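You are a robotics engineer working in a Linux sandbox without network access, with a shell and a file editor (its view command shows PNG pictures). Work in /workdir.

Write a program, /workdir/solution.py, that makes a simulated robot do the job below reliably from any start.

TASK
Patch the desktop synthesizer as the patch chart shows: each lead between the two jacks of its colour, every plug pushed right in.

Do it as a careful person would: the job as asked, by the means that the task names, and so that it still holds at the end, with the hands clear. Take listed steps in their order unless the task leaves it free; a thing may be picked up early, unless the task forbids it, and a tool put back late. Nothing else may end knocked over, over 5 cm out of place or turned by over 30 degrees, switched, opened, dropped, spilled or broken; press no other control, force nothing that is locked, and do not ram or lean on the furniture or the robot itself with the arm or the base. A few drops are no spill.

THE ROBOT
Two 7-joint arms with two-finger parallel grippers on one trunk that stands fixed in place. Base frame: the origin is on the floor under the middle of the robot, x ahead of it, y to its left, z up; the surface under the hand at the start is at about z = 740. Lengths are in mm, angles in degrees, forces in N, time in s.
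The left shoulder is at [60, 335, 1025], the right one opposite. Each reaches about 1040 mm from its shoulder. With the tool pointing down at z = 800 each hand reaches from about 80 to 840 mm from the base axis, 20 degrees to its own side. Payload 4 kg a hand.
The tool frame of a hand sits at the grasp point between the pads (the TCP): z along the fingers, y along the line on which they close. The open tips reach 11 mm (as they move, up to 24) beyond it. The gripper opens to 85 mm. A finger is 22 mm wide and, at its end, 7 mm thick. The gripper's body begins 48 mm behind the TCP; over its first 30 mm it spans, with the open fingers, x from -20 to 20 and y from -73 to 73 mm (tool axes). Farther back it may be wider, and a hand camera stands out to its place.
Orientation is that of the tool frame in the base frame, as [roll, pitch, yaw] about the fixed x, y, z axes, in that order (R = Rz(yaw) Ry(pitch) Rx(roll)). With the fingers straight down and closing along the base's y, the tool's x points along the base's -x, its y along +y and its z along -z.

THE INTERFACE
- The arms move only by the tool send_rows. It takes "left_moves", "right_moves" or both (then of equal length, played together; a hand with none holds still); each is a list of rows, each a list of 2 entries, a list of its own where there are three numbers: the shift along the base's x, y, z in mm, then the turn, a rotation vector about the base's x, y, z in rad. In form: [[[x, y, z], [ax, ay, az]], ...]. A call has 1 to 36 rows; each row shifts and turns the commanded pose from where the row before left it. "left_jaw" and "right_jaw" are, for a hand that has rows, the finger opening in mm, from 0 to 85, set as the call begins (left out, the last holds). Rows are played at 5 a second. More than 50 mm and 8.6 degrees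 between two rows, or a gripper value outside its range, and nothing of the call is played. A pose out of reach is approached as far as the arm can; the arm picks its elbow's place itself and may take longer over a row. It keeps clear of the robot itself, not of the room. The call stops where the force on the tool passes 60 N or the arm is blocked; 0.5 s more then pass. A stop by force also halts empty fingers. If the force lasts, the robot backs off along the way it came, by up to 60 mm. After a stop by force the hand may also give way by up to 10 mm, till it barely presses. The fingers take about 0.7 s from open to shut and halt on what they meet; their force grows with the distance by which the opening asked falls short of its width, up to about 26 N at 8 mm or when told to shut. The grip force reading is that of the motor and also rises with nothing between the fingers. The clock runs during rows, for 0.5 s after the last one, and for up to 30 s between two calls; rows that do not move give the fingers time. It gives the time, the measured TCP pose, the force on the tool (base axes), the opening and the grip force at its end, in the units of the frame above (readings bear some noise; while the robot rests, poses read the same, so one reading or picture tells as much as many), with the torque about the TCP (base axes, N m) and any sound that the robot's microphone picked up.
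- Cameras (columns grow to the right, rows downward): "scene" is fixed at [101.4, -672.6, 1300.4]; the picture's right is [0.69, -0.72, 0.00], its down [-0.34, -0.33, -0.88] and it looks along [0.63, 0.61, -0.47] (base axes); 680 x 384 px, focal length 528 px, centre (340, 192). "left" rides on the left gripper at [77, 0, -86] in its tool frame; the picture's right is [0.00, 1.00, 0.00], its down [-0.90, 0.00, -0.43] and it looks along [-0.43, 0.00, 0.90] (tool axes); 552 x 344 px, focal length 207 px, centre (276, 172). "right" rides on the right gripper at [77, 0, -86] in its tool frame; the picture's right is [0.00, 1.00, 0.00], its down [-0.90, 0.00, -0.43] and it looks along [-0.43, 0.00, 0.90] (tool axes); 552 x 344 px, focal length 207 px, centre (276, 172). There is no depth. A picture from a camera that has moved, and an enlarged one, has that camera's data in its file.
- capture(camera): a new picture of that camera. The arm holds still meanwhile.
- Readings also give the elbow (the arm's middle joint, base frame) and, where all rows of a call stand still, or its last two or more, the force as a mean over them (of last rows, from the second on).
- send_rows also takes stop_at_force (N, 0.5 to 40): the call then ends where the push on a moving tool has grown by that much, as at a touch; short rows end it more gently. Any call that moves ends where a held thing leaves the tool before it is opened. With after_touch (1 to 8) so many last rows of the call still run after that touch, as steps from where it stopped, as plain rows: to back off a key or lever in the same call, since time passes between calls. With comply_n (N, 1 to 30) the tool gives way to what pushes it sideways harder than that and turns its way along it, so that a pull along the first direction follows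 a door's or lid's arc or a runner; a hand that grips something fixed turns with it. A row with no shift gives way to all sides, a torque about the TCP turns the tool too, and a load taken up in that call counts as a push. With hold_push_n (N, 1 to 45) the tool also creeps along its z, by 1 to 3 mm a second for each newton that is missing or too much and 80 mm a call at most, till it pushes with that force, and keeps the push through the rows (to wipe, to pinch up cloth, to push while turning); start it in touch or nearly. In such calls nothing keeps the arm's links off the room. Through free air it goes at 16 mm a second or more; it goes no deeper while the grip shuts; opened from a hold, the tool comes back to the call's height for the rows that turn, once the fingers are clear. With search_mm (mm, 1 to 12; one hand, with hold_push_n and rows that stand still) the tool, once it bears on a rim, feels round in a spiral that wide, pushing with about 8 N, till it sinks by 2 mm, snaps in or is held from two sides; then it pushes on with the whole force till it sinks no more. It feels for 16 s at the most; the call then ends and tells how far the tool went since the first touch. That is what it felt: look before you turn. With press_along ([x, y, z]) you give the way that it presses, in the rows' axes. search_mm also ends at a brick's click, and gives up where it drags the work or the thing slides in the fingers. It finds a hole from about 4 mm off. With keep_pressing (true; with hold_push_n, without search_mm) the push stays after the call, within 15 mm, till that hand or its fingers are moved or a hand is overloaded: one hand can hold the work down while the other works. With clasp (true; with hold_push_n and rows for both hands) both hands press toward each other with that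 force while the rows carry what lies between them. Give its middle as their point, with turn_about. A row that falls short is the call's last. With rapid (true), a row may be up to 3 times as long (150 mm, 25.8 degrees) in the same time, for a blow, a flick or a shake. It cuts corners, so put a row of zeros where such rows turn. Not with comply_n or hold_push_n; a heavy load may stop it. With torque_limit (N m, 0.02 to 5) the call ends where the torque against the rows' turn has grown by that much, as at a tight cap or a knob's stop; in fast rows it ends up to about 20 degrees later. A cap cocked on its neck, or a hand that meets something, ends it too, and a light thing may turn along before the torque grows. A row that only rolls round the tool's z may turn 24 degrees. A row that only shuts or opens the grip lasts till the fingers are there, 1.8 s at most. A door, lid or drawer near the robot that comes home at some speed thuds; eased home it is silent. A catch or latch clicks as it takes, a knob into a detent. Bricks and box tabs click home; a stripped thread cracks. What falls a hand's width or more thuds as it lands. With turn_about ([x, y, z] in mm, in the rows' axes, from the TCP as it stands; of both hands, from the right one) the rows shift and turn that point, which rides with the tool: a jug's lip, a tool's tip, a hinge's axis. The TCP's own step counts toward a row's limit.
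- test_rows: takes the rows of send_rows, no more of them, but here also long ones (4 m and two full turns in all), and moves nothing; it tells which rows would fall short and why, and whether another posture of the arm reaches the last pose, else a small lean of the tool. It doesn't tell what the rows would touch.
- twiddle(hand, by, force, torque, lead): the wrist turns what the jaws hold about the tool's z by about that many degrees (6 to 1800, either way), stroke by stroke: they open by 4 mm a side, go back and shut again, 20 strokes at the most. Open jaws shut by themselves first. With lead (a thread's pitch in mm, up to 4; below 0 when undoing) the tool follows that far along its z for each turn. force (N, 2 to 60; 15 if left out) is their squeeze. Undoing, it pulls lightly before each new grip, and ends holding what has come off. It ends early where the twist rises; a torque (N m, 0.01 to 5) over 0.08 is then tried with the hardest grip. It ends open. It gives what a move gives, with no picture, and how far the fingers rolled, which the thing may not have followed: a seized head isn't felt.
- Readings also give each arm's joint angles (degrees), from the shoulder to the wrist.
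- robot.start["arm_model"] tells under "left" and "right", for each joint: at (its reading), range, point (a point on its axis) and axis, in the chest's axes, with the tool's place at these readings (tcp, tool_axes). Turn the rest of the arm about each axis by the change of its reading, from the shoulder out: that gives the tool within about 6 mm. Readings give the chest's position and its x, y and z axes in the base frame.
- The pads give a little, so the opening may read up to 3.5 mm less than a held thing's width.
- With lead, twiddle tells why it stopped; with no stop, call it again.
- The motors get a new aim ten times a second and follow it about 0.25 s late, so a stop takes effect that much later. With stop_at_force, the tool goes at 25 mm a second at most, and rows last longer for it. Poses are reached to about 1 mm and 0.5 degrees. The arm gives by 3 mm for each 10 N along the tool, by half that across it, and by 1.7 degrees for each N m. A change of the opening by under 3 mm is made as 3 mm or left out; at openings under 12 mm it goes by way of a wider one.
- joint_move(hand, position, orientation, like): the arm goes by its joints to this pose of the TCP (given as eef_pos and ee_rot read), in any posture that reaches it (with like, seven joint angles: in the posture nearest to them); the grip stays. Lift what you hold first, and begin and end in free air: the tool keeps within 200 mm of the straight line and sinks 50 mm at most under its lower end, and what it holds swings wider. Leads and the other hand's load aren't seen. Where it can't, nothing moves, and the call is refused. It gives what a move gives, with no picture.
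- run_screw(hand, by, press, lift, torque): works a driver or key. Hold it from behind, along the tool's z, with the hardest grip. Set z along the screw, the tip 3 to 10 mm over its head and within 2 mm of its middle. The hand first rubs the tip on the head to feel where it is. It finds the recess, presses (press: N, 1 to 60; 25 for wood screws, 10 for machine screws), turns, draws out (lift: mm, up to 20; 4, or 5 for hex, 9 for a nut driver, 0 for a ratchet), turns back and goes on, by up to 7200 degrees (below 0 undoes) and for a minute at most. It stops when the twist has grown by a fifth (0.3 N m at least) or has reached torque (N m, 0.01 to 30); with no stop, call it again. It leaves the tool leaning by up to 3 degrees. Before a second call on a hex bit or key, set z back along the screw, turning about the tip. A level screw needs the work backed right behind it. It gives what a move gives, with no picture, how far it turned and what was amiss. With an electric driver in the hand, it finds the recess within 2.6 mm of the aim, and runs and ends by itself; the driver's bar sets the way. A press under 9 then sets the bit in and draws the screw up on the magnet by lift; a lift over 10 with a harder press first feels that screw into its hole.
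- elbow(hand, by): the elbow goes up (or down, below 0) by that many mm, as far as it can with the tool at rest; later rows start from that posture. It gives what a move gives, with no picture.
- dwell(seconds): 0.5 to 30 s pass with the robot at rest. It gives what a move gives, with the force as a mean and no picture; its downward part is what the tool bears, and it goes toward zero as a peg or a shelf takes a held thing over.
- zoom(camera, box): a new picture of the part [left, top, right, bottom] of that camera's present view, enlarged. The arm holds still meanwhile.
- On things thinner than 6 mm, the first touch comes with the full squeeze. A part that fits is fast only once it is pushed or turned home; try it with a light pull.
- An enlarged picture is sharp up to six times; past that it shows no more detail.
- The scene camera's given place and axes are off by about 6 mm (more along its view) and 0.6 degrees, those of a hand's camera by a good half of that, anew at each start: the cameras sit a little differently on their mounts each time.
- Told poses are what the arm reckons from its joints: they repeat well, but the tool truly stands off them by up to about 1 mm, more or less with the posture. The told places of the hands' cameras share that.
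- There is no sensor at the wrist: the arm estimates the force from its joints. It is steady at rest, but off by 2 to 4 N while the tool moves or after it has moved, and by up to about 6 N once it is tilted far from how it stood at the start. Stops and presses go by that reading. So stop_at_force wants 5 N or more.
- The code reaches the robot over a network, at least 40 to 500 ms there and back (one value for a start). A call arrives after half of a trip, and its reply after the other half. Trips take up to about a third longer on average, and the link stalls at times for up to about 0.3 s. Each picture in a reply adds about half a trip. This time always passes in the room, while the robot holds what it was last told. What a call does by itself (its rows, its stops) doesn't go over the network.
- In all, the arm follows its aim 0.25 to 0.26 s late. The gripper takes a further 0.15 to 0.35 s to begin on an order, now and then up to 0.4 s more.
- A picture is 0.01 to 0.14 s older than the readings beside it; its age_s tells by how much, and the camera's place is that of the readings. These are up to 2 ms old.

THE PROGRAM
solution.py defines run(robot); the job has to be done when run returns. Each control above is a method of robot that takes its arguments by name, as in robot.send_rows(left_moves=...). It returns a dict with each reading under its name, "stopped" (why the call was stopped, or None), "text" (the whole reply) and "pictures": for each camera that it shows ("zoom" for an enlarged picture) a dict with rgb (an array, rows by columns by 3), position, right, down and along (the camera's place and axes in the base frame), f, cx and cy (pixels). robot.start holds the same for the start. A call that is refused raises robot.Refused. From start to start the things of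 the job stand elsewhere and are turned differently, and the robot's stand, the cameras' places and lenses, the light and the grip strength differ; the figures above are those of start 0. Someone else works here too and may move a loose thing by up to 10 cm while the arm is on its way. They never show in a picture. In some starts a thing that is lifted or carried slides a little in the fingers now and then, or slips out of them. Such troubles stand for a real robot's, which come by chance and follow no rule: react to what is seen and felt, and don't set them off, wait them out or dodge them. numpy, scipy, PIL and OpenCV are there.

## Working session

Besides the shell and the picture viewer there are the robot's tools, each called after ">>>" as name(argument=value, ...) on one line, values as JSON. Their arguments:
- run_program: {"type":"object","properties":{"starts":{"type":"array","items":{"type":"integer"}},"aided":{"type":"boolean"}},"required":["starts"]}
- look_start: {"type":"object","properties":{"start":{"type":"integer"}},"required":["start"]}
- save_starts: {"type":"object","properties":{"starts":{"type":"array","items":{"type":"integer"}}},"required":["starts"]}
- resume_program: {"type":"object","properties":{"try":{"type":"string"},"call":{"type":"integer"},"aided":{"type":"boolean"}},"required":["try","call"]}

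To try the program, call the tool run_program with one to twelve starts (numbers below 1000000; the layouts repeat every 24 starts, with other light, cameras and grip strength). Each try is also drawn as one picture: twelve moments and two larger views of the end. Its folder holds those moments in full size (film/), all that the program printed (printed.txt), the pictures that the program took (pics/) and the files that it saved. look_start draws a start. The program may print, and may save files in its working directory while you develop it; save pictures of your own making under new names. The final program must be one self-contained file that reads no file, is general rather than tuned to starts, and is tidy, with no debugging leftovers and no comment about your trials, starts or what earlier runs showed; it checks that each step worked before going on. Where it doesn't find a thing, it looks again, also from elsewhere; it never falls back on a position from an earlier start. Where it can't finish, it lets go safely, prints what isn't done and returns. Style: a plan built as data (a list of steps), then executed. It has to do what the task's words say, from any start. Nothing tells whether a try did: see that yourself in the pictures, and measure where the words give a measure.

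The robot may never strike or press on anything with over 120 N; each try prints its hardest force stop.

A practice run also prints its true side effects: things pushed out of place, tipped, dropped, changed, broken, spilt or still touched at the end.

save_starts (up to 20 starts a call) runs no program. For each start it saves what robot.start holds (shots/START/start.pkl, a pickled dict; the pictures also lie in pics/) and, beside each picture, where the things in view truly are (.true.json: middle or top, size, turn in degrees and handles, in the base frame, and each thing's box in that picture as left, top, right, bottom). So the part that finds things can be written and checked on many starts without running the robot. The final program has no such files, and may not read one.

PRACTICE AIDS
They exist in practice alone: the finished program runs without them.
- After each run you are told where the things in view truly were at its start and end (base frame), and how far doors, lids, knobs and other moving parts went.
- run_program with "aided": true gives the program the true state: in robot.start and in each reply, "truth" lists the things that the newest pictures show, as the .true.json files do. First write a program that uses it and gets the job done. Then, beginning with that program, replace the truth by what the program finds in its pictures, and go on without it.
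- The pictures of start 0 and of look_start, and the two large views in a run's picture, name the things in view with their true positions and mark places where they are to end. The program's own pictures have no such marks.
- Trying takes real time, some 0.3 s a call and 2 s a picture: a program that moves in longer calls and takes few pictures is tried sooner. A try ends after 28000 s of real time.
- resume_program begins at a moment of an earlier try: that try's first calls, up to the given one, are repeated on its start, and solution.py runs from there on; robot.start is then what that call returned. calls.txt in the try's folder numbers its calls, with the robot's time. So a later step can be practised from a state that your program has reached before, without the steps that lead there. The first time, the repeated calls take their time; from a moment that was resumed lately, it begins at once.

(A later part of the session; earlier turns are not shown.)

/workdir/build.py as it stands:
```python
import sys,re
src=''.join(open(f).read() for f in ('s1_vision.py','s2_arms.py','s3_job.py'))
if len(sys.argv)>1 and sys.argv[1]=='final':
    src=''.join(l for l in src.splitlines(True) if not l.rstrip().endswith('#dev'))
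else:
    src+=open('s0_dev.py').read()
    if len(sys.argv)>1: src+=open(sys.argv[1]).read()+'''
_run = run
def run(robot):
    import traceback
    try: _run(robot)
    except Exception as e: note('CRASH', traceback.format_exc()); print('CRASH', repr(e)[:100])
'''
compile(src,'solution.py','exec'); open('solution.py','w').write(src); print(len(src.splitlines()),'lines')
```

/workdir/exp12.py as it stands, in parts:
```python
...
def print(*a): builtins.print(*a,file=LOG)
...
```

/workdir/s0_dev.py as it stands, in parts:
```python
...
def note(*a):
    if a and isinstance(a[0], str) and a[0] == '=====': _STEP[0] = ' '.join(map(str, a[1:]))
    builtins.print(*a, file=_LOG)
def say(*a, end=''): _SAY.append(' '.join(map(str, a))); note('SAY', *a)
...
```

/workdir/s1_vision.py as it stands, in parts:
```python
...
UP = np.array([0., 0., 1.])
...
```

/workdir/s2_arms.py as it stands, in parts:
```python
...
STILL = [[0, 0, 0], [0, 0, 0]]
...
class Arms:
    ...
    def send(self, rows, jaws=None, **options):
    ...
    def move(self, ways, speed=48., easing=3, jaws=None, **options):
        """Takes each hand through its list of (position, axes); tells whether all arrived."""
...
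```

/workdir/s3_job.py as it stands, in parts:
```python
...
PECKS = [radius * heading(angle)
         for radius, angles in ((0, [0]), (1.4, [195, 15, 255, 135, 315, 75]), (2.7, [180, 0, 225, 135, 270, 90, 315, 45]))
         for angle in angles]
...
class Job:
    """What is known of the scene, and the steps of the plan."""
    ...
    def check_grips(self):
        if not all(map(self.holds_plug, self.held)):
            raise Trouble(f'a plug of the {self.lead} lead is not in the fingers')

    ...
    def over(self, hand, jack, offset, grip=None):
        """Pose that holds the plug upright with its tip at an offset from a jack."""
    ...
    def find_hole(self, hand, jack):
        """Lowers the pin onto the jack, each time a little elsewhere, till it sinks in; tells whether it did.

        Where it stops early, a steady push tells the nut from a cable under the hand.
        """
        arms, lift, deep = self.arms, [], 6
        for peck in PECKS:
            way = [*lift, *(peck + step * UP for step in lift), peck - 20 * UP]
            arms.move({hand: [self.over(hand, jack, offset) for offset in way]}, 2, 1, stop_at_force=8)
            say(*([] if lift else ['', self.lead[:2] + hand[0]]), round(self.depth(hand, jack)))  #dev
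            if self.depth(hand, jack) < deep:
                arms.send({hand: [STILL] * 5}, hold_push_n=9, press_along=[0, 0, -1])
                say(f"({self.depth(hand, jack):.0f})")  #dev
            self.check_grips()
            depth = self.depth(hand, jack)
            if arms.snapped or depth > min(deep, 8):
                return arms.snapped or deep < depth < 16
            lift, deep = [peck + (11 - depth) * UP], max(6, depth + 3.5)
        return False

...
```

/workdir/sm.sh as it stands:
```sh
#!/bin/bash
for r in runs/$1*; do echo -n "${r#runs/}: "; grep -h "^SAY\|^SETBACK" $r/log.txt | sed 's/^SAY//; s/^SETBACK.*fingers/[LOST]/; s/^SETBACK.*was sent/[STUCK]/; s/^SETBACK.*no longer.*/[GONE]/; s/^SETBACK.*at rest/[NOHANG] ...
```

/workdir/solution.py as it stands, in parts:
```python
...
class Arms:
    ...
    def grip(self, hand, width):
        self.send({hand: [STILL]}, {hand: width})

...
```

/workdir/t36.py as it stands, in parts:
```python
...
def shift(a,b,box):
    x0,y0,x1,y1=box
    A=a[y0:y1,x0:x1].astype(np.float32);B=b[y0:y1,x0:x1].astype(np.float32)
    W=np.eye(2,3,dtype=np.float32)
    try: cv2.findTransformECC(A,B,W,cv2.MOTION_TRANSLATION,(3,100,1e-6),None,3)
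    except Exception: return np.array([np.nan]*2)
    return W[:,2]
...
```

```bash
cd /workdir; sed -n 283,350p s3_job.py; ./sm.sh 051 700; ./sm.sh 050 500
```

```text
            if plug.score > 0.4 and last and np.linalg.norm(plug.centre - last.centre) < 2:
                if count > 4: say('swing', count)  #dev
                return plug
            last, misses = (plug, misses) if plug.score > 0.4 else (None, misses + 1)
            if misses > 3:
                break
        raise Trouble(f'the hanging {colour} plug was not seen at rest')

    def catch(self, colour):
        arms = self.arms
        holder, = self.held
        hand, hanging = OTHER[holder], self.hang_pose(holder)
        if not arms.is_at(holder, *hanging):
            arms.move({holder: [hanging]}, easing=5)
        guess = self.hang_point(holder) + arms.pose(holder)[0] - hanging[0]
        back, up = WATCHING[self.setbacks[colour] % len(WATCHING)]
        self.go({hand: [self.catch_pose(hand, guess, back, up)]}, jaws={hand: 46})
        plug = self.watch_hanging(hand, colour, guess)
        self.go({hand: [self.catch_pose(hand, plug.centre, *offset, plug.axis) for offset in ((45, 10), (0, 0))]}, 25)
        arms.grip(hand, 0)
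        position, axes = arms.pose(hand)
        self.held[hand] = Grip((plug.centre - position) @ axes * [1, 0, 1], unit(plug.axis @ axes * [1, 0, 1]), True)
        self.check_grips()

    def ready_pose(self, side):
        return self.near_synth(-70, 80 * side, 225), leaning(-25 * side, 25)

    def take_anew(self, colour, hand):
        """Lets a plug that lies awkwardly in the fingers dangle from the other hand, and catches it."""
        arms, holder = self.arms, OTHER[hand]
        position, axes = self.hang_pose(holder)
        arms.move({holder: [(position - 90 * UP, axes)]}, 36)
        arms.move({hand: [self.catch_pose(hand, self.hang_point(holder), 30, 70)], holder: [(position, axes)]}, 30)
        arms.grip(hand, 46)
        del self.held[hand]
        self.catch(colour)

    def make_ready(self, colour):
        """Brings both plugs over the synthesizer, each in a grip to plug in from."""
        self.both(self.ready_pose, easing=5)
        self.check_grips()
        for hand in [hand for hand, grip in self.held.items() if not grip.handy]:
            self.take_anew(colour, hand)
            self.both(self.ready_pose, easing=5)
        self.follow_synth()

    # ---- plugging in

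    def over(self, hand, jack, offset, grip=None):
        """Pose that holds the plug upright with its tip at an offset from a jack."""
        grip = grip or self.held[hand]
        tip = grip.centre + TO_TIP * grip.axis
        for turn in range(20, 51, 5):
            axes = leaning(-turn * SIDE[hand], np.degrees(np.arctan2(grip.axis[0], grip.axis[2])))
            if stretch(hand, self.jacks[jack] - axes @ tip, axes) < 690:
                break
        return self.jacks[jack] + offset - axes @ tip, axes

    def depth(self, hand, jack):
        return (self.over(hand, jack, 0)[0] - self.arms.pose(hand)[0])[2]

    def waiting_way(self, hand, jack, busy):
        """Way to where a hand holds its plug while the other hand works at the busy jack."""
        apart = self.jacks[jack] - self.jacks[busy]
        aside = np.array([0, SIDE[hand] * max(0, 170 - abs(apart[1])), 0])
        waiting = aside + UP * np.sqrt(max(215 ** 2 - np.sum((apart + aside) ** 2), 60 ** 2))
        return [self.over(hand, jack, offset, UPRIGHT) for offset in (aside + [-30, 0, 200], aside + 180 * UP, waiting)]

051_start240:  yel 9 pS1 h0.7 RE px0 px-1 h0.3 yer 9 pS4 h1.7 RE px0 px0 h2.5 AGAIN -18 0 POP yer 9 pS3 h-0.4 pul 8 pS2 h-0.1 pur 11 pS4 h-0.9 rel 9 pS2 h0.0 rer 10 pS2 h-0.8 whr 10 pS2 h-0.5 whl 9 px7 px5 h? [NOHOLE] UNPLUG 3 POP whr 8 pS1 h-0.1 whl 20 [NOHOLE] UNPLUG 3 POP [NOHANG] [NOHANG] [LOST] whr 9 pS2 h-0.5 whl 20 [NOHOLE] THUD grl 4 10 pS-5 h0.1 grr 9 pS1 h-0.6 pir 9 pS3 h-0.5 pil 2 3 2 3 6 3 3 5 3 5 5 3 2 3 3 [NOHOLE] pil 6 px6 px5 h8.6 [NOHOLE] UNPLUG 9 POP pir 9 pS0 h-0.4 pil -4 -4 -4 -4 -4 -4 -4 -4 -4 -4 -3 -3 -3 -3 -3 [NOHOLE] THUD [STUCK] UNPLUG 9 POP [LOST] pir 9 pS2 h-0.5 pil 2 3 5 7 px2 px0 h? [NOHOLE] THUD bll 3 11 pS1 h-0.1 blr 8 pS0 h-0.6 orl 3 11 pS2 h0.0 orr 9 pS0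 h-0.3 

051_start241:  yel 5 pS-7 h0.4 yer 10 pS3 h0.1 pul 7 pS0 h-0.1 pur 10 pS1 h-0.2 rel 9 pS1 h-0.2 rer 8 pS-4 h-0.3 whr 11 pS2 h-0.5 whl 6 pS-4 h-0.3 grl 10 pS2 h-0.5 grr 8 pS-2 h-0.3 pir 7 pS1 h0.2 pil 1 0 4 3 1 4 1 1 1 1 1 5 1 2 1 [NOHOLE] pil 2 1 2 2 2 2 2 2 4 3 5 4 5 5 6 [NOHOLE] UNPLUG 9 POP pir 8 pS3 h0.1 pil -7 -7 -6 -7 -6 -6 -6 -6 -5 -6 -6 -6 -5 -6 -5 [NOHOLE] pil -6 -6 -5 -6 -6 -6 -5 -6 -5 -6 -6 -6 -5 -5 -5 [NOHOLE] UNPLUG 9 POP pir 9 pS0 h0.1 pil -3 -3 -3 -4 -3 -3 -3 -4 -2 -4 -3 -3 -2 -3 -2 [NOHOLE] pil -3 -3 -3 -4 -3 -3 -3 -4 -2 -4 -3 -4 -2 -3 -2 [NOHOLE] bll 10 pS1 h-0.5 blr 8 pS2 h-0.2 orl 9 pS4 h-0.4 orr 8 pS2 h0.0 RESEAT 18 h0.0 

051_start243:  yel 1 5 0 9 pS5 h0.0 yer 9 pS3 h-0.5 pul 1 9 pS1 h-0.8 pur 10 pS4 h-0.9 rel 1 9 pS2 h-1.0 rer 9 pS4 h-0.6 whr 11 pS2 h-0.5 whl 0 8 pS2 h-0.5 CAUGHT 80 grl 3 10 pS-2 h-0.7 grr 8 pS2 h-0.5 pir 9 pS5 h-0.1 pil 3 5 2 4 6 3 3 3 3 5 3 3 3 3 3 [NOHOLE] pil 4 5 3 4 5 3 3 2 3 4 3 4 3 3 3 [NOHOLE] UNPLUG 9 POP pir 9 pS3 h-0.3 pil 0 -1 2 1 0 1 2 0 1 1 1 1 1 3 1 [NOHOLE] pil 1 1 1 1 1 1 1 1 1 1 1 1 2 1 1 [NOHOLE] UNPLUG 9 POP [LOST] [LOST] THUD bll 10 pS1 h-0.8 blr 8 pS2 h-0.3 orl 9 pS2 h-0.7 orr 7 pS3 h-0.6 

051_start244:  yel 9 pS3 h0.2 yer 8 px8 pS1 h0.1 pul 9 pS3 h-0.2 pur 10 pS4 h0.3 rel 0 0 7 pS2 h0.1 rer 10 pS3 h0.0 whr 10 pS4 h0.0 whl 0 0 7 pS1 h0.4 grl 12 pS4 h0.0 grr 8 pS5 h0.2 pir 9 pS5 h-0.1 pil 9 px2 pS-1 h0.3 bll 2 1 3 2 11 pS5 h-0.2 blr 8 pS4 h0.0 orl 10 pS4 h-0.3 orr 5 pS0 h0.1 

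051_start245:  yel 8 pS2 h0.2 yer 8 pS0 h-0.3 pul 6 pS-3 h0.1 pur 11 pS2 h-0.4 rel 7 pS2 h0.2 rer 9 pS-1 h0.0 whr 10 pS2 h0.0 whl 5 pS-2 h-0.2 grl 9 pS4 h-0.3 grr 8 pS1 h-0.4 pir 0 0 8 pS0 h0.6 pil 1 0 4 1 0 2 1 0 1 0 1 5 1 2 1 [NOHOLE] pil 1 1 1 2 2 2 2 1 2 2 2 2 2 2 2 [NOHOLE] UNPLUG 9 POP pir 5 pS-6 h0.7 RE px-1 px-3 h6.3 AGAIN -18 0 POP pir 2 9 px8 pS-1 h0.0 pil 6 px9 px7 h? [NOHOLE] UNPLUG 9 POP pir 9 pS1 h0.0 pil -1 -1 1 -1 0 0 0 0 1 0 1 1 2 1 2 [NOHOLE] UNPLUG 9 POP [LOST] pir 9 pS2 h-0.3 pil 10 px8 px4 h-3.9 h2.3 RE px1 px2 h9.2 AGAIN -18 0 [LOST] bll 9 pS2 h-0.4 blr 8 pS2 h0.2 orl 9 pS4 h0.1 orr 1 8 px7 pS2 h0.0 

051_start247:  yel 1 8 pS0 h-0.7 yer 9 pS4 h-0.4 pul 8 pS-1 h-0.4 pur 11 pS4 h-0.6 rel 0 7 pS0 h-0.8 rer 10 pS4 h-0.8 whr 10 pS4 h-0.3 whl 5 pS-5 h-0.2 grl 10 pS-1 h-0.4 grr 1 9 pS4 h-0.6 pir -1 -1 3 0 0 0 1 2 4 4 6 px0 px1 h-1.3 h? RE [LOST] pir 7 pS3 h-0.5 pil 3 8 px3 pS-1 h-0.1 bll 12 pS0 h-1.2 blr 8 pS4 h-0.9 orl 10 pS1 h-0.6 orr 7 px8 px7 h7.1 h7.4 RE px4 px5 h7.3 AGAIN -18 0 orr 9 px8 px4 h7.0 h7.3 RE px5 px5 h7.2 AGAIN 20 0 orr 4 0 5 0 8 pS0 h-0.8 

051_start248:  yel 10 pS0 h-0.1 yer 10 pS2 h-0.1 pul 9 pS3 h-0.3 pur 11 pS2 h-0.2 rel 8 pS-2 h0.0 rer 10 pS4 h0.0 whr 9 pS1 h0.3 whl 8 px11 px-3 h? [NOHOLE] UNPLUG 3 POP whr 8 pS2 h0.1 whl 21 [NOHOLE] UNPLUG 3 CAUGHT 38 CAUGHT 41 CAUGHT 40 POP [NOHANG] [NOHANG] [NOHANG] [NOHANG] THUD SYNTH [-6. -3.] 2.1 grl 11 pS0 h0.0 grr 9 pS2 h-0.2 pir 9 pS3 h-0.2 pil 10 pS3 h-0.1 bll 9 pS1 h-0.1 blr 8 pS0 h0.1 orl 0 0 1 1 1 2 2 2 3 4 4 6 px4 px-2 h? [NOHOLE] orl 8 pS1 h-0.3 orr 8 pS2 h0.2 

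051_start249:  yel 9 pS4 h0.0 yer 9 pS0 h-0.2 pul 8 pS4 h-0.5 pur 10 pS2 h-0.3 rel 8 pS5 h0.5 rer 10 pS3 h-0.2 whr 2 2 9 pS0 h0.3 whl 7 px10 px11 h? [NOHOLE] UNPLUG 3 POP [NOHANG] [LOST] [LOST] [LOST] [LOST] grl 12 pS4 h0.2 grr 0 -1 6 px5 pS-2 h0.2 pir 8 pS1 h0.0 pil 10 pS2 h0.0 [GONE] [GONE] [GONE] [LOST] [STUCK] CAUGHT -24 [LOST] [LOST] 

051_start250:  yel 7 pS2 h0.0 yer 8 px2 pS-4 h1.7 RE px-1 px0 h-0.3 pul 8 pS3 h-0.2 pur 3 11 pS0 h-0.5 rel 9 pS3 h0.2 rer 10 pS-2 h-0.3 whr 9 pS0 h-0.5 whl 0 8 pS2 h-0.1 grl 11 pS3 h-0.3 grr 9 pS2 h-0.6 pir -1 7 pS1 h-0.3 pil 8 pS3 h-0.1 bll 9 pS5 h-0.6 blr 9 pS1 h-0.5 orl 7 pS0 h-0.3 orr 8 pS1 h-0.5 

051_start251:  yel 9 pS2 h0.1 yer 8 px5 pS1 h0.1 pul 0 8 pS0 h-0.5 pur 9 pS3 h-0.2 rel 2 8 pS2 h-0.4 rer 10 pS2 h-0.4 whr 9 pS4 h-0.4 whl 9 pS2 h0.0 grl 9 pS0 h-0.5 grr 8 pS2 h-0.2 pir 0 8 pS4 h-0.4 pil 2 1 5 1 2 4 1 1 1 1 1 4 1 3 1 [NOHOLE] pil 4 1 4 4 2 3 2 1 1 2 2 4 2 2 2 [NOHOLE] UNPLUG 9 POP [LOST] pir 0 8 pS2 h0.1 pil -2 0 0 1 0 0 0 0 1 0 1 0 1 1 2 [NOHOLE] UNPLUG 9 POP [LOST] pir 8 pS3 h-0.2 pil 1 1 1 0 1 -1 1 -1 1 -1 -1 0 0 2 0 [NOHOLE] THUD bll 9 pS0 h-0.7 blr 0 -1 4 -1 0 8 pS4 h-0.2 orl 10 pS1 h-0.4 orr 7 pS1 h-0.1 

051_start252:  yel 8 pS2 h0.2 yer 10 pS4 h-0.3 pul 9 pS3 h-0.2 pur 11 pS6 h-0.5 rel 9 pS2 h-0.2 rer 5 pS0 h-0.5 whr 11 pS7 h-0.2 whl 1 0 9 pS2 h0.1 grl 12 pS1 h-0.3 grr 9 pS6 h-0.4 pir 2 9 pS4 h-0.2 pil 5 3 6 3 4 3 6 3 4 3 3 4 4 5 5 [NOHOLE] pil 5 px7 px2 h? [NOHOLE] UNPLUG 9 POP pir 8 pS4 h-0.3 pil 5 px4 px-2 h-2.8 h? RE px0 px0 h? AGAIN -18 0 [LOST] UNPLUG 9 POP pir 8 pS5 h-0.3 CAUGHT 80 pil -6 -5 -5 -5 -5 -5 -5 -6 -4 -5 -6 -5 -5 -4 -4 [NOHOLE] UNPLUG 9 POP pir 9 pS7 h-0.1 pil -5 -6 -5 -6 -6 -5 -5 -7 -5 -6 -6 -5 -5 -5 -5 [NOHOLE] pil -5 -6 -5 -5 -5 -5 -5 -6 -5 -6 -5 -5 -5 -4 -5 [NOHOLE] THUD bll 12 pS1 h-0.5 blr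 2 8 pS6 h-0.4 orl 12 pS2 h-0.4 orr 8 pS7 h-0.5 

051_start253:  yel 9 pS3 h-0.3 yer 9 pS3 h0.0 pul 9 pS1 h-0.2 pur 11 pS2 h-0.2 rel 8 pS1 h-0.2 rer 10 pS4 h-0.3 whr 12 pS0 h0.3 whl 2 0 9 pS4 h0.0 grl 12 pS1 h-0.4 grr 9 pS2 h-0.4 pir 0 0 8 pS2 h0.1 pil 7 px6 pS2 h1.4 RE px3 px1 h0.0 bll 12 pS5 h-0.1 blr 9 pS1 h-0.6 orl 11 pS2 h-0.4 orr 8 pS1 h-0.2 

050_start137:  yel 8 pS1 h0.4 yer 11 px5 pS3 h2.0 RE px0 px2 h2.7 AGAIN -18 0 POP yer 9 pS2 h-0.4 pul 0 s 9 pS4 h-0.1 pur 11 pS2 h-0.5 rel 1 s 8 pS3 h0.3 rer 11 pS2 h-0.6 [NOHANG] [NOHANG] [NOHANG] [NOHANG] [NOHANG] [NOHANG] grl 9 pS0 h-0.1 grr 9 pS10 h-0.4 bll 11 pS3 h-0.5 blr 9 pS2 h-0.2 [GONE] [LOST] [GONE] [GONE] [GONE] [GONE] [GONE] [GONE] [GONE] [GONE] [GONE] [GONE] 

050_start150:  yel 4 s 10 pS5 h-0.1 yer 9 pS9 h-0.7 pul 7 pS1 h-0.2 pur 10 pS4 h-0.5 rel 1 s 8 pS1 h-0.2 rer 10 pS11 h0.3 whr 10 pS4 h-0.6 whl 6 pS-5 h-0.3 grl 9 pS2 h-0.5 grr 2 s 9 pS5 h-0.5 pir 8 pS4 h-0.3 pil 2 s 10 px7 pS2 h0.3 bll 11 pS0 h-0.6 blr 8 pS3 h-0.3 orl 8 pS2 h-0.2 orr 8 pS2 h-0.3 

050_start160:  yel 10 pS3 h0.4 yer 10 pS10 h-0.4 pul 9 pS5 h0.5 pur 11 pS8 h-0.6 rel 1 s 5 rel 5 px7 THUD px0 h? AGAIN -18 0 rel 16 px0 px1 h? AGAIN 20 0 rel 16 px1 px0 h? AGAIN -10 -13 THUD rel 17 px1 px1 h? AGAIN -10 13 rel 15 px1 px0 h? [NOHOLE] rel 1 s 11 px12 pS3 h0.9 RE px1 px0 h0.8 rer 10 pS4 h-0.7 whr 12 pS9 h-0.3 whl 10 pS4 h-0.1 [GONE] [GONE] [GONE] [GONE] SETBACK the green lead was not found SETBACK the green lead was not found [GONE] 

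050_start162:  yel 9 pS0 h0.0 yer 9 pS2 h-0.2 pul 8 pS2 h-0.2 pur 9 pS0 h-0.4 rel 9 pS3 h-0.3 rer 9 pS1 h-0.4 whr 10 pS2 h0.0 whl 8 pS1 h0.0 grl 10 pS0 h-0.5 grr 8 pS0 h-0.2 pir 8 pS0 h-0.1 pil 1 s 9 pS3 h0.1 bll 9 pS-1 h-0.7 blr 7 pS-3 h-0.3 orl 9 pS1 h-0.6 orr 8 px4 pS-1 h0.2 

050_start163:  yel 1 s 9 pS4 h0.1 yer 10 pS6 h-0.1 pul -1 s 9 pS3 h-0.2 pur 10 pS6 h-0.2 rel 8 pS2 h-0.3 rer 10 pS9 h-0.5 whr 9 pS-1 h-0.2 whl 0 s 9 pS4 h0.3 grl 2 s 10 pS1 h-0.3 grr 8 pS-1 h-0.5 pir 2 s 9 pS0 h-0.3 pil 0 s 9 pS3 h0.5 bll 1 s 11 pS3 h-0.5 blr 8 pS0 h-0.5 orl 6 pS1 h0.0 orr 8 px3 pS-2 h2.7 RE px-3 px-3 h2.1 AGAIN -18 0 POP orr 2 s 9 pS2 h2.1 RE px-1 px-3 h2.2 AGAIN 20 0 POP orr 0 s 6 pS-2 h0.0 

050_start164:  yel 8 pS2 h0.4 yer 9 pS10 h0.1 pul 1 s 9 pS-1 h-0.1 pur 11 pS10 h-0.3 rel 8 pS1 h0.2 rer 11 pS3 h0.0 whr 3 s 11 px9 pS4 h-0.5 whl 8 pS0 h0.4 grl 11 pS0 h0.0 grr 8 pS3 h-1.0 pir 8 pS3 h-0.4 pil 1 s 8 pS2 h0.3 bll 11 pS6 h0.1 blr 9 pS4 h-0.5 orl 2 s 10 pS2 h-0.3 orr 8 pS1 h-1.4 RESEAT 12 h1.8 RE px4 px4 h-0.7 RESEAT 17 h-1.2 

050_start170:  yel 9 pS4 h0.4 yer 3 s 10 pS0 h0.3 pul 9 pS5 h0.2 pur 3 s 12 pS-2 h-0.4 rel 9 pS5 h0.1 rer 3 s 11 pS-1 h-0.3 whr 3 s 10 pS-2 h0.2 whl 10 pS2 h0.3 grl 11 pS4 h0.2 grr 9 pS6 h0.1 pir 9 pS0 h0.1 pil 4 s 12 pS12 h0.3 CAUGHT 32 bll 10 pS5 h0.2 blr 9 pS0 h-0.4 orl 6 pS5 h0.4 orr 8 pS-1 h1.6 RE px-2 px-2 h? AGAIN -18 0 POP orr 9 px2 pS-4 h-0.4 RESEAT 17 h-0.1 

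050_start174:  yel 9 pS4 h0.0 yer 8 px2 pS0 h2.7 RE px1 px-2 h3.4 AGAIN -18 0 POP yer 10 pS0 h0.2 pul 8 pS2 h0.0 pur 10 pS0 h-0.1 rel 9 pS0 h-0.2 rer 9 pS1 h-0.1 whr 9 pS0 h0.0 whl 0 s 9 pS2 h0.0 grl 3 s 11 pS5 h-0.5 grr 8 pS1 h-0.6 pir 8 pS0 h0.2 pil 1 s 9 px7 px4 h6.8 h6.8 RE pS0 h0.0 bll 2 s 11 px9 pS0 h-0.4 blr 7 pS1 h0.0 orl 9 pS1 h-0.1 orr 9 pS0 h-0.4 

050_start194:  yel 1 s 10 pS0 h-0.2 yer 10 pS10 h-0.2 pul 1 s 10 pS2 h-0.4 pur 10 px7 pS2 h-0.5 rel 9 pS0 h-0.1 rer 10 pS11 h-0.5 [NOHANG] [NOHANG] [NOHANG] [NOHANG] [NOHANG] [NOHANG] grl 10 pS-1 h-0.1 grr 9 pS3 h-0.5 pir 10 pS3 h-0.4 pil 3 s 12 px7 pS2 h0.9 RE px-1 px-2 h0.2 bll 0 s 9 pS0 h-0.2 blr 1 s 9 pS4 h-0.2 orl 6 pS0 h-0.1 orr 10 pS4 h-0.3 

050_start198:  yel 9 pS4 h-0.4 yer 8 px5 pS-2 h1.9 RE px2 px0 h0.9 pul 9 pS3 h-0.3 pur 7 pS-5 h-0.4 rel 0 s 10 pS4 h-0.5 rer 10 pS1 h-0.5 whr 10 pS10 h-0.3 whl 9 pS5 h-0.4 grl 10 pS3 h-0.5 grr 7 pS2 h-0.2 pir 9 pS2 h0.2 pil 9 pS4 h0.2 bll 0 s 4 bll 4 s 6 px4 px2 h? AGAIN -18 0 bll 16 px9 px6 h8.5 AGAIN 20 0 bll 15 px12 px12 h? AGAIN -10 -13 bll 15 px12 px12 h9.4 AGAIN -10 13 bll 15 px12 px12 h? [NOHOLE] bll 8 pS4 h-0.7 blr 9 pS2 h-0.2 orl 9 pS1 h-0.4 orr 8 pS0 h-0.2 CAUGHT 75 CAUGHT 80 CAUGHT 73 CAUGHT 70 POP

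050_start218:  yel 9 pS1 h0.0 yer 10 pS12 h1.6 RE px4 px4 h2.2 AGAIN -18 0 POP yer 8 pS6 h-0.6 pul 1 s 10 pS2 h-0.5 pur 11 pS7 h-0.8 rel 10 pS3 h-0.6 rer 9 px2 pS-5 h-0.7 whr 10 pS6 h-0.8 whl 10 pS1 h-0.5 grl 3 s 10 pS0 h0.0 grr 8 pS3 h-0.7 CAUGHT 83 pir 9 pS2 h-0.6 pil 3 s 10 pS1 h-0.2 bll 11 pS-1 h-0.4 blr 6 px3 pS-5 h-0.8 orl 2 s 10 pS1 h-0.4 orr 4 s 10 px15 pS7 h-0.5 

050_start242:  yel 9 pS-4 h0.0 yer 9 pS2 h0.0 pul 10 pS1 h-0.2 pur 11 pS6 h-0.3 rel 0 s 6 px2 px-2 h? AGAIN -18 0 rel 17 px-2 px0 h? AGAIN 20 0 rel 16 px-2 px-1 h? AGAIN -10 -13 rel 16 px0 px0 h? AGAIN -10 13 rel 15 px0 px-2 h? [NOHOLE] rel 8 pS0 h-0.3 rer 10 pS1 h-0.2 whr 10 pS2 h-0.4 whl 10 pS1 h-0.2 grl 4 s 13 pS-1 h-0.1 grr 9 pS3 h-0.2 pir 10 pS1 h-0.1 pil 2 s 10 pS3 h0.0 bll 3 s 14 pS-2 h0.2 blr 9 pS10 h-0.2 orl 2 s 11 pS-1 h-0.3 orr 9 pS1 h-0.5 
```

```bash
cd /workdir; grep -n "def find_hole" -A 22 bak_s3_job_050.py; grep -n "def push" -A 18 bak_s3_job_050.py; for r in runs/051*; do echo $r $(stat -c %w $r | cut -c12-19) $(stat -c %y $r/log.txt | cut -c12-19) $(grep -o "real [0-9]*" $r/log.txt | tail -1); done; nproc; ls e*.py | tail -3
```

```text
348:    def find_hole(self, hand, jack):
349-        """Lowers the pin into the jack, feeling round where it meets the rim; tells whether it is in."""
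350-        arms = self.arms
351-        for width, sweep in ((6, []), (9, [[-12, 0, 10], [-12, 0, 2], [6, 0, 2], [0, 0, 3]])):
352-            if sweep:
353-                arms.move({hand: [self.over(hand, jack, offset) for offset in [10 * UP] + sweep]}, 5, 1)
354-            arms.move({hand: [self.over(hand, jack, -16 * UP)]}, 2, 1, stop_at_force=8)
355-            touched = self.depth(hand, jack)
356-            say('', self.lead[:2] + hand[0], round(touched))  #dev
357-            if touched > 5:
358-                return True
359-            arms.send({hand: [STILL] * 6}, hold_push_n=9, search_mm=width, press_along=[0, 0, -1])
360-            say('s', round(self.depth(hand, jack)))  #dev
361-            self.check_grips()
362-            if self.depth(hand, jack) > 6:
363-                return True
364-        return False
365-
366-    def round_plug(self, hand, jack):
367-        """Pose that has the fingers high on the body of the plug that stands in a jack."""
368-        return self.over(hand, jack, (self.plugged[jack] - PIN) * UP, UPRIGHT)
369-
370-    def regrip(self, hand, jack):
382:    def push(self, hand, jack, lean):
383-        """Pushes a plug home in one short stroke, and once more and harder if it has not snapped in.
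384-
385-        The arm bends outward under load, so the push leans toward the shoulder.
386-        """
387-        arms = self.arms
388-        way = lean * unit((SHOULDER[hand] - self.jacks[jack]) * [1, 1, 0]) - UP
389-        out = 0 if arms.snapped else self.plugged.get(jack, AT_DETENT)
390-        for travel, sinking in ((out + 13, out), (21, 0)):
391-            arms.shift(hand, [way * travel / 4] * 4 + [0 * UP] + [(-way * travel - sinking * UP) / 2] * 2)
392-            say('p' + 'xS'[arms.snapped] + str(round(arms.reading[hand + '_force'][2])))  #dev
393-            if arms.snapped:
394-                return
395-        arms.shift(hand, [out * UP])
396-
397-    def stands_out(self, hand, jack, unseen):
398-        out = rim_height(self.arms.look(hand, self.jacks[jack] + 18 * UP, 70), self.jacks[jack])
399-        true = [t['centre'][2] - 809 for t in keep.truth or [] if 'plug' in t['name'] and np.linalg.norm(t['centre'][:2] - self.jacks[jack][:2]) < 6]  #dev
400-        say(('h?' if out is None else f'h{out:.1f}') + (f'({true[0]:.0f})' if true and true[0] else ''))  #dev
runs/051_start240 09:41:16 10:37:14 real 3355
runs/051_start241 09:40:50 10:36:12 real 3320
runs/051_start243 09:41:17 10:28:11 real 2812
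runs/051_start244 09:41:16 10:08:12 real 1613
runs/051_start245 09:40:48 10:31:07 real 3017
runs/051_start247 09:40:49 10:14:54 real 2042
runs/051_start248 09:40:20 10:18:22 real 2280
runs/051_start249 09:41:15 10:38:14 real 3418
runs/051_start250 09:40:20 10:06:30 real 1568
runs/051_start251 09:40:50 10:29:05 real 2893
runs/051_start252 09:40:21 10:35:58 real 3336
runs/051_start253 09:40:19 10:06:06 real 1545
2
e8.py
e9.py
exp12.py
```

```bash
cd /workdir; grep -n "SAY s$" -B6 -A14 runs/050_start163/log.txt | cut -c1-230 | sed -n 1,60p
```

```text
(no output)
```

```bash
cd /workdir; python3 - <<'E'
s=open('s3_job.py').read()
a=s.index("        arms, lift, deep = self.arms, [], 6\n"); b=s.index("    def round_plug")
s=s[:a]+'''        arms, deep = self.arms, 6
        say('', self.lead[:2] + hand[0])  #dev
        for peck in PECKS:
            offsets = peck - self.depth(hand, jack) * UP, peck - 20 * UP
            arms.move({hand: [self.over(hand, jack, offset) for offset in offsets]}, 2, 1, stop_at_force=8)
            say(round(self.depth(hand, jack)))  #dev
            if self.depth(hand, jack) < deep:
                arms.send({hand: [STILL] * 5}, hold_push_n=9, press_along=[0, 0, -1])
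                say(f"({self.depth(hand, jack):.1f})")  #dev
            self.check_grips()
            depth = self.depth(hand, jack)
            if arms.snapped or depth > min(deep, 8):
                return arms.snapped or deep < depth < 16
            deep = max(6, depth + 3.5)
            arms.shift(hand, [6 * UP] * 2)
        return False

'''+s[b:]
open('s3_job.py','w').write(s)
E
grep -n "SAY s " -B5 -A6 runs/050_start163/log.txt | cut -c1-250 | sed -n 1,40p; grep -n "SAY s [3-6]$" -B4 runs/050_*/log.txt | cut -c1-330; cat e9.py | head -20; grep -l getcwd *.py
```

```text
76-   t 86.4 R 257.4 l [639.5, 157.7, 846.6] [179.8, 35.7, 159.8] F [0.1, -0.9, -1.2] w 10.8 q [-25, 62, -71, 108, 106, 49, 105]
77-   !! stopped in row 9 (left hand): the force on the tool changed by as much as was asked; the commanded pose now lies on the row's line, as far along as the tool got ["stopped in row 9 (left hand): the force on the tool changed by as much as was 
78-SAY  yel 1
79-   t 89.8 R 284.0 l [638.6, 157.7, 838.7] [-179.8, 36.3, 159.9] F [0.5, -2.2, -0.8] w 10.8 q [-25, 63, -70, 109, 109, 48, 103]
80-   !! stopped in row 6 (left hand): it sank and bears again, or is held from two sides; the commanded pose is now the measured one ['the left tool went since the first touch: [-0.8, -0.1, -7.9]', 'stopped in row 6 (left hand): it sank and bears ag
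81:SAY s 9
82-   t 91.8 R 301.2 l [638.6, 157.7, 833.7] [-179.9, 36.5, 159.8] F [-0.9, -0.4, 4.0] w 10.8 q [-25, 63, -69, 110, 110, 48, 101]
83-   !! None ['heard: snap']
84-SAY pS4
85-   t 93.4 R 310.0 l [638.5, 157.7, 833.7] [-179.9, 36.5, 159.8] F [-0.4, -0.8, 0.1] w 17.7 q [-25, 63, -69, 110, 110, 48, 101]
86-  pic 22 left real 312
87-SAY h0.1
--
138-   t 158.8 R 543.9 l [634.6, 19.6, 848.0] [179.7, 36.2, 159.9] F [-1.0, -1.1, 0.1] w 10.8 q [-3, 59, -62, 99, 102, 50, 95]
139-   !! stopped in row 8 (left hand): the force on the tool changed by as much as was asked; the commanded pose now lies on the row's line, as far along as the tool got ["stopped in row 8 (left hand): the force on the tool changed by as much as was
140-SAY  pul -1
141-   t 163.9 R 565.6 l [631.2, 18.2, 838.6] [-180.0, 38.6, 160.0] F [0.0, -2.0, 1.3] w 10.8 q [-2, 60, -60, 102, 109, 49, 88]
142-   !! stopped in row 6 (left hand): it sank and bears again, or is held from two sides; the commanded pose is now the measured one ['the left tool went since the first touch: [-3.3, -1.4, -9.3]', 'stopped in row 6 (left hand): it sank and bears a
143:SAY s 9
144-   t 165.9 R 573.1 l [631.8, 18.0, 833.0] [180.0, 38.8, 160.0] F [0.1, -0.3, 2.9] w 10.8 q [-2, 60, -59, 102, 110, 49, 87]
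145-   !! None ['heard: snap']
146-SAY pS3
147-   t 167.1 R 576.5 l [631.1, 18.2, 831.7] [179.9, 38.7, 160.0] F [-0.9, -0.4, 0.2] w 16.3 q [-2, 60, -59, 102, 110, 49, 86]
148-  pic 33 left real 577
149-SAY h-0.2
--
275-   t 322.5 R 1020.5 l [688.1, 192.5, 847.4] [-179.9, 37.4, 160.1] F [0.1, -0.6, 1.2] w 10.8 q [-26, 58, -60, 102, 101, 35, 111]
276-   !! stopped in row 9 (left hand): the force on the tool changed by as much as was asked; the commanded pose now lies on the row's line, as far along as the tool got ["stopped in row 9 (left hand): the force on the tool changed by as much as was
277-SAY  whl 0
278-   t 327.6 R 1036.7 l [686.1, 191.2, 837.8] [179.4, 38.8, 159.5] F [-0.1, -1.7, 0.3] w 10.8 q [-25, 59, -59, 104, 109, 35, 105]
279-   !! stopped in row 6 (left hand): it sank and bears again, or is held from two sides; the commanded pose is now the measured one ['the left tool went since the first touch: [-2.1, -1.4, -9.4]', 'stopped in row 6 (left hand): it sank and bears a
280:SAY s 9
281-   t 329.6 R 1044.6 l [686.3, 191.3, 832.8] [179.3, 38.9, 159.6] F [-2.1, 0.6, 3.9] w 10.8 q [-25, 59, -59, 104, 110, 35, 103]
282-   !! None ['heard: snap']
283-SAY pS4
284-   t 331.1 R 1047.9 l [686.3, 191.3, 832.7] [179.4, 38.9, 159.6] F [-0.5, -0.8, -0.4] w 17.7 q [-25, 59, -59, 104, 110, 35, 103]
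285-  pic 57 left real 1049
286-SAY h0.3
--
322-   t 378.9 R 1155.5 l [634.7, 195.7, 842.0] [-179.8, 35.1, 160.1] F [-0.9, -1.8, -0.1] w 11.6 q [-26, 53, -58, 111, 104, 34, 103]
runs/050_start160/log.txt-194-   !! stopped in row 9 (left hand): the force on the tool changed by as much as was asked; the commanded pose now lies on the row's line, as far along as the tool got ["stopped in row 9 (left hand): the force on the tool changed by as much as was asked; the commanded pose now lies on the row's line,
runs/050_start160/log.txt-195-SAY  rel 1
runs/050_start160/log.txt-196-   t 243.3 R 746.9 l [631.2, 112.1, 843.6] [-179.8, 36.5, 160.0] F [-2.4, -1.7, 8.5] w 10.8 q [7, 40, -21, 109, 110, 13, 75]
runs/050_start160/log.txt-197-   !! None ['the left tool went since the first touch: [1.4, 6.2, -4.8]']
runs/050_start160/log.txt:198:SAY s 5
--
runs/050_start163/log.txt-594-   !! stopped in row 8 (right hand): the force on the tool changed by as much as was asked; the commanded pose now lies on the row's line, as far along as the tool got ["stopped in row 8 (right hand): the force on the tool changed by as much as was asked; the commanded pose now lies on the row's lin
runs/050_start163/log.txt-595-SAY  orr 0
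runs/050_start163/log.txt-596-   t 684.9 R 2242.2 r [679.2, -62.9, 842.1] [179.8, 35.6, -159.8] F [0.4, 0.1, -1.0] w 10.8 q [5, 48, -32, 95, 84, 23, 106]
runs/050_start163/log.txt-597-   !! stopped in row 6 (right hand): it sank and bears again, or is held from two sides; the commanded pose is now the measured one ['the right tool went since the first touch: [-0.7, -0.5, -6.4]', 'stopped in row 6 (right hand): it sank and bears again, or is held from two sides; the commanded pose
runs/050_start163/log.txt:598:SAY s 6
--
runs/050_start198/log.txt-452-   !! stopped in row 9 (left hand): the force on the tool changed by as much as was asked; the commanded pose now lies on the row's line, as far along as the tool got ["stopped in row 9 (left hand): the force on the tool changed by as much as was asked; the commanded pose now lies on the row's line,
runs/050_start198/log.txt-453-SAY  bll 0
runs/050_start198/log.txt-454-   t 554.4 R 1704.5 l [626.6, 29.2, 839.6] [179.5, 35.3, 159.6] F [1.0, 1.1, 10.6] w 10.8 q [9, 47, -36, 101, 93, 29, 90]
runs/050_start198/log.txt-455-   !! None ['the left tool went since the first touch: [6.7, 0.3, -4.2]']
runs/050_start198/log.txt:456:SAY s 4
--
runs/050_start198/log.txt-459-   !! stopped in row 6 (left hand): the force on the tool changed by as much as was asked; the commanded pose now lies on the row's line, as far along as the tool got ["stopped in row 6 (left hand): the force on the tool changed by as much as was asked; the commanded pose now lies on the row's line,
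runs/050_start198/log.txt-460-SAY  bll 4
runs/050_start198/log.txt-461-   t 576.5 R 1802.8 l [622.3, 22.8, 837.0] [179.9, 35.1, 160.1] F [4.2, 2.6, 9.3] w 10.8 q [11, 47, -34, 101, 93, 28, 89]
runs/050_start198/log.txt-462-   !! None ['the left tool went since the first touch: [5.1, -3.2, -2.6]']
runs/050_start198/log.txt:463:SAY s 6
--
runs/050_start198/log.txt-792-   !! stopped in row 8 (right hand): the force on the tool changed by as much as was asked; the commanded pose now lies on the row's line, as far along as the tool got ["stopped in row 8 (right hand): the force on the tool changed by as much as was asked; the commanded pose now lies on the row's lin
runs/050_start198/log.txt-793-SAY  pir -2
runs/050_start198/log.txt-794-   t 909.1 R 2880.2 r [577.3, -74.0, 846.0] [-179.4, 20.5, -160.5] F [1.0, -0.2, -0.1] w 10.8 q [15, 39, -20, 99, 36, 28, 141]
runs/050_start198/log.txt-795-   !! stopped in row 6 (right hand): it sank and bears again, or is held from two sides; the commanded pose is now the measured one ['the right tool went since the first touch: [-6.7, 0.0, -5.9]', 'stopped in row 6 (right hand): it sank and bears again, or is held from two sides; the commanded pose 
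runs/050_start198/log.txt:796:SAY s 4
--
runs/050_start242/log.txt-196-   !! stopped in row 8 (left hand): the force on the tool changed by as much as was asked; the commanded pose now lies on the row's line, as far along as the tool got ["stopped in row 8 (left hand): the force on the tool changed by as much as was asked; the commanded pose now lies on the row's line,
runs/050_start242/log.txt-197-SAY  rel 0
runs/050_start242/log.txt-198-   t 275.2 R 777.2 l [636.2, 218.1, 843.1] [179.5, 35.5, 159.7] F [4.0, 2.4, 5.7] w 10.6 q [-30, 55, -61, 111, 104, 35, 106]
runs/050_start242/log.txt-199-   !! None ['the left tool went since the first touch: [5.1, -3.5, -5.8]']
runs/050_start242/log.txt:200:SAY s 6

ORDER = ['orange', 'white', 'blue', 'red', 'pink', 'purple', 'green', 'yellow']
def run(robot):
    robot = Counted(robot); job = Job(robot); arms = job.arms
    execute(job, SURVEY)
    def truth():
        r = robot.capture(camera='scene'); out = {}
        for t in r['truth']:
            if 'plug' in t['name']: out.setdefault(t['name'].split()[0], []).append(np.array(t['centre']))
        return out
    first = truth(); gone = []
    for colour in ORDER:
        gone.append(colour); job.lead = colour
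        if colour not in job.lying: continue
        note('=====', colour)
        try: job.pick(colour)
        except Trouble as t:
            note('>>', colour[:2], 'FAIL', t); job.held = {}
            for h in SIDE: job.park(h)
            continue
dv.py
```

```bash
cd /workdir; python3 - <<'E'
s=open('s3_job.py').read()
a=s.index("            say(round(self.depth(hand, jack)))  #dev\n            if self.depth"); b=s.index("    def round_plug")
s=s[:a]+'''            depth = self.depth(hand, jack)
            say(round(depth))  #dev
            if depth < deep:
                arms.send({hand: [STILL] * 5}, hold_push_n=9, press_along=[0, 0, -1])
                depth = self.depth(hand, jack)
                say(f"({depth:.1f})")  #dev
                arms.shift(hand, [4 * UP])
            self.check_grips()
            if arms.snapped or depth > min(deep, 8):
                return arms.snapped or deep < depth < 16
            deep = max(6, depth + 3.5)
            arms.shift(hand, [8 * UP])
        return False

'''+s[b:]
open('s3_job.py','w').write(s)
d=open('s0_dev.py').read().replace('3400','2500'); open('s0_dev.py','w').write(d)
E
cat > e60.py <<'E'

import os, re
_m = re.findall(r'start(\d+)', os.getcwd()); _START = int(_m[-1]) if _m else -1
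note('cwd', os.getcwd(), _START)
_ASKEW = {(271, 13): 2, (274, 0): 2}
_DROP = {(277, 'green'): 1}
_find_hole = Job.find_hole
def _fh(self, hand, jack):
    if _ASKEW.get((_START, jack)):
        _ASKEW[_START, jack] -= 1; say('', 'FORCED', jack)
        self.arms.move({hand: [self.over(hand, jack, 3 * UP)]}, 5, 1)
        return False
    return _find_hole(self, hand, jack)
Job.find_hole = _fh
_plug_in = Job.plug_in
def _pi(self, colour, jack):
    if len(self.held) == 1 and _DROP.get((_START, colour)):
        _DROP[_START, colour] -= 1; say('', 'DROPPED')
        hand = next(iter(self.held)); self.arms.grip(hand, 30); self.arms.grip(hand, 0)
    _plug_in(self, colour, jack)
Job.plug_in = _pi
E
python3 build.py e60.py; grep -n "def find_hole" -A 28 solution.py; python3 -c "print([(s,s%24) for s in (264,265,267,269,272,273,275,276,266,271,274,277)])"
```

```text
1348 lines
977:    def find_hole(self, hand, jack):
978-        """Lowers the pin onto the jack, each time a little elsewhere, till it sinks in; tells whether it did.
979-
980-        Where it stops early, a steady push tells the nut from a cable under the hand.
981-        """
982-        arms, deep = self.arms, 6
983-        say('', self.lead[:2] + hand[0])  #dev
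984-        for peck in PECKS:
985-            offsets = peck - self.depth(hand, jack) * UP, peck - 20 * UP
986-            arms.move({hand: [self.over(hand, jack, offset) for offset in offsets]}, 2, 1, stop_at_force=8)
987-            depth = self.depth(hand, jack)
988-            say(round(depth))  #dev
989-            if depth < deep:
990-                arms.send({hand: [STILL] * 5}, hold_push_n=9, press_along=[0, 0, -1])
991-                depth = self.depth(hand, jack)
992-                say(f"({depth:.1f})")  #dev
993-                arms.shift(hand, [4 * UP])
994-            self.check_grips()
995-            if arms.snapped or depth > min(deep, 8):
996-                return arms.snapped or deep < depth < 16
997-            deep = max(6, depth + 3.5)
998-            arms.shift(hand, [8 * UP])
999-        return False
1000-
1001-    def round_plug(self, hand, jack):
1002-        """Pose that has the fingers high on the body of the plug that stands in a jack."""
1003-        return self.over(hand, jack, (self.plugged[jack] - PIN) * UP, UPRIGHT)
1004-
1005-    def regrip(self, hand, jack):
[(264, 0), (265, 1), (267, 3), (269, 5), (272, 8), (273, 9), (275, 11), (276, 12), (266, 2), (271, 7), (274, 10), (277, 13)]
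```

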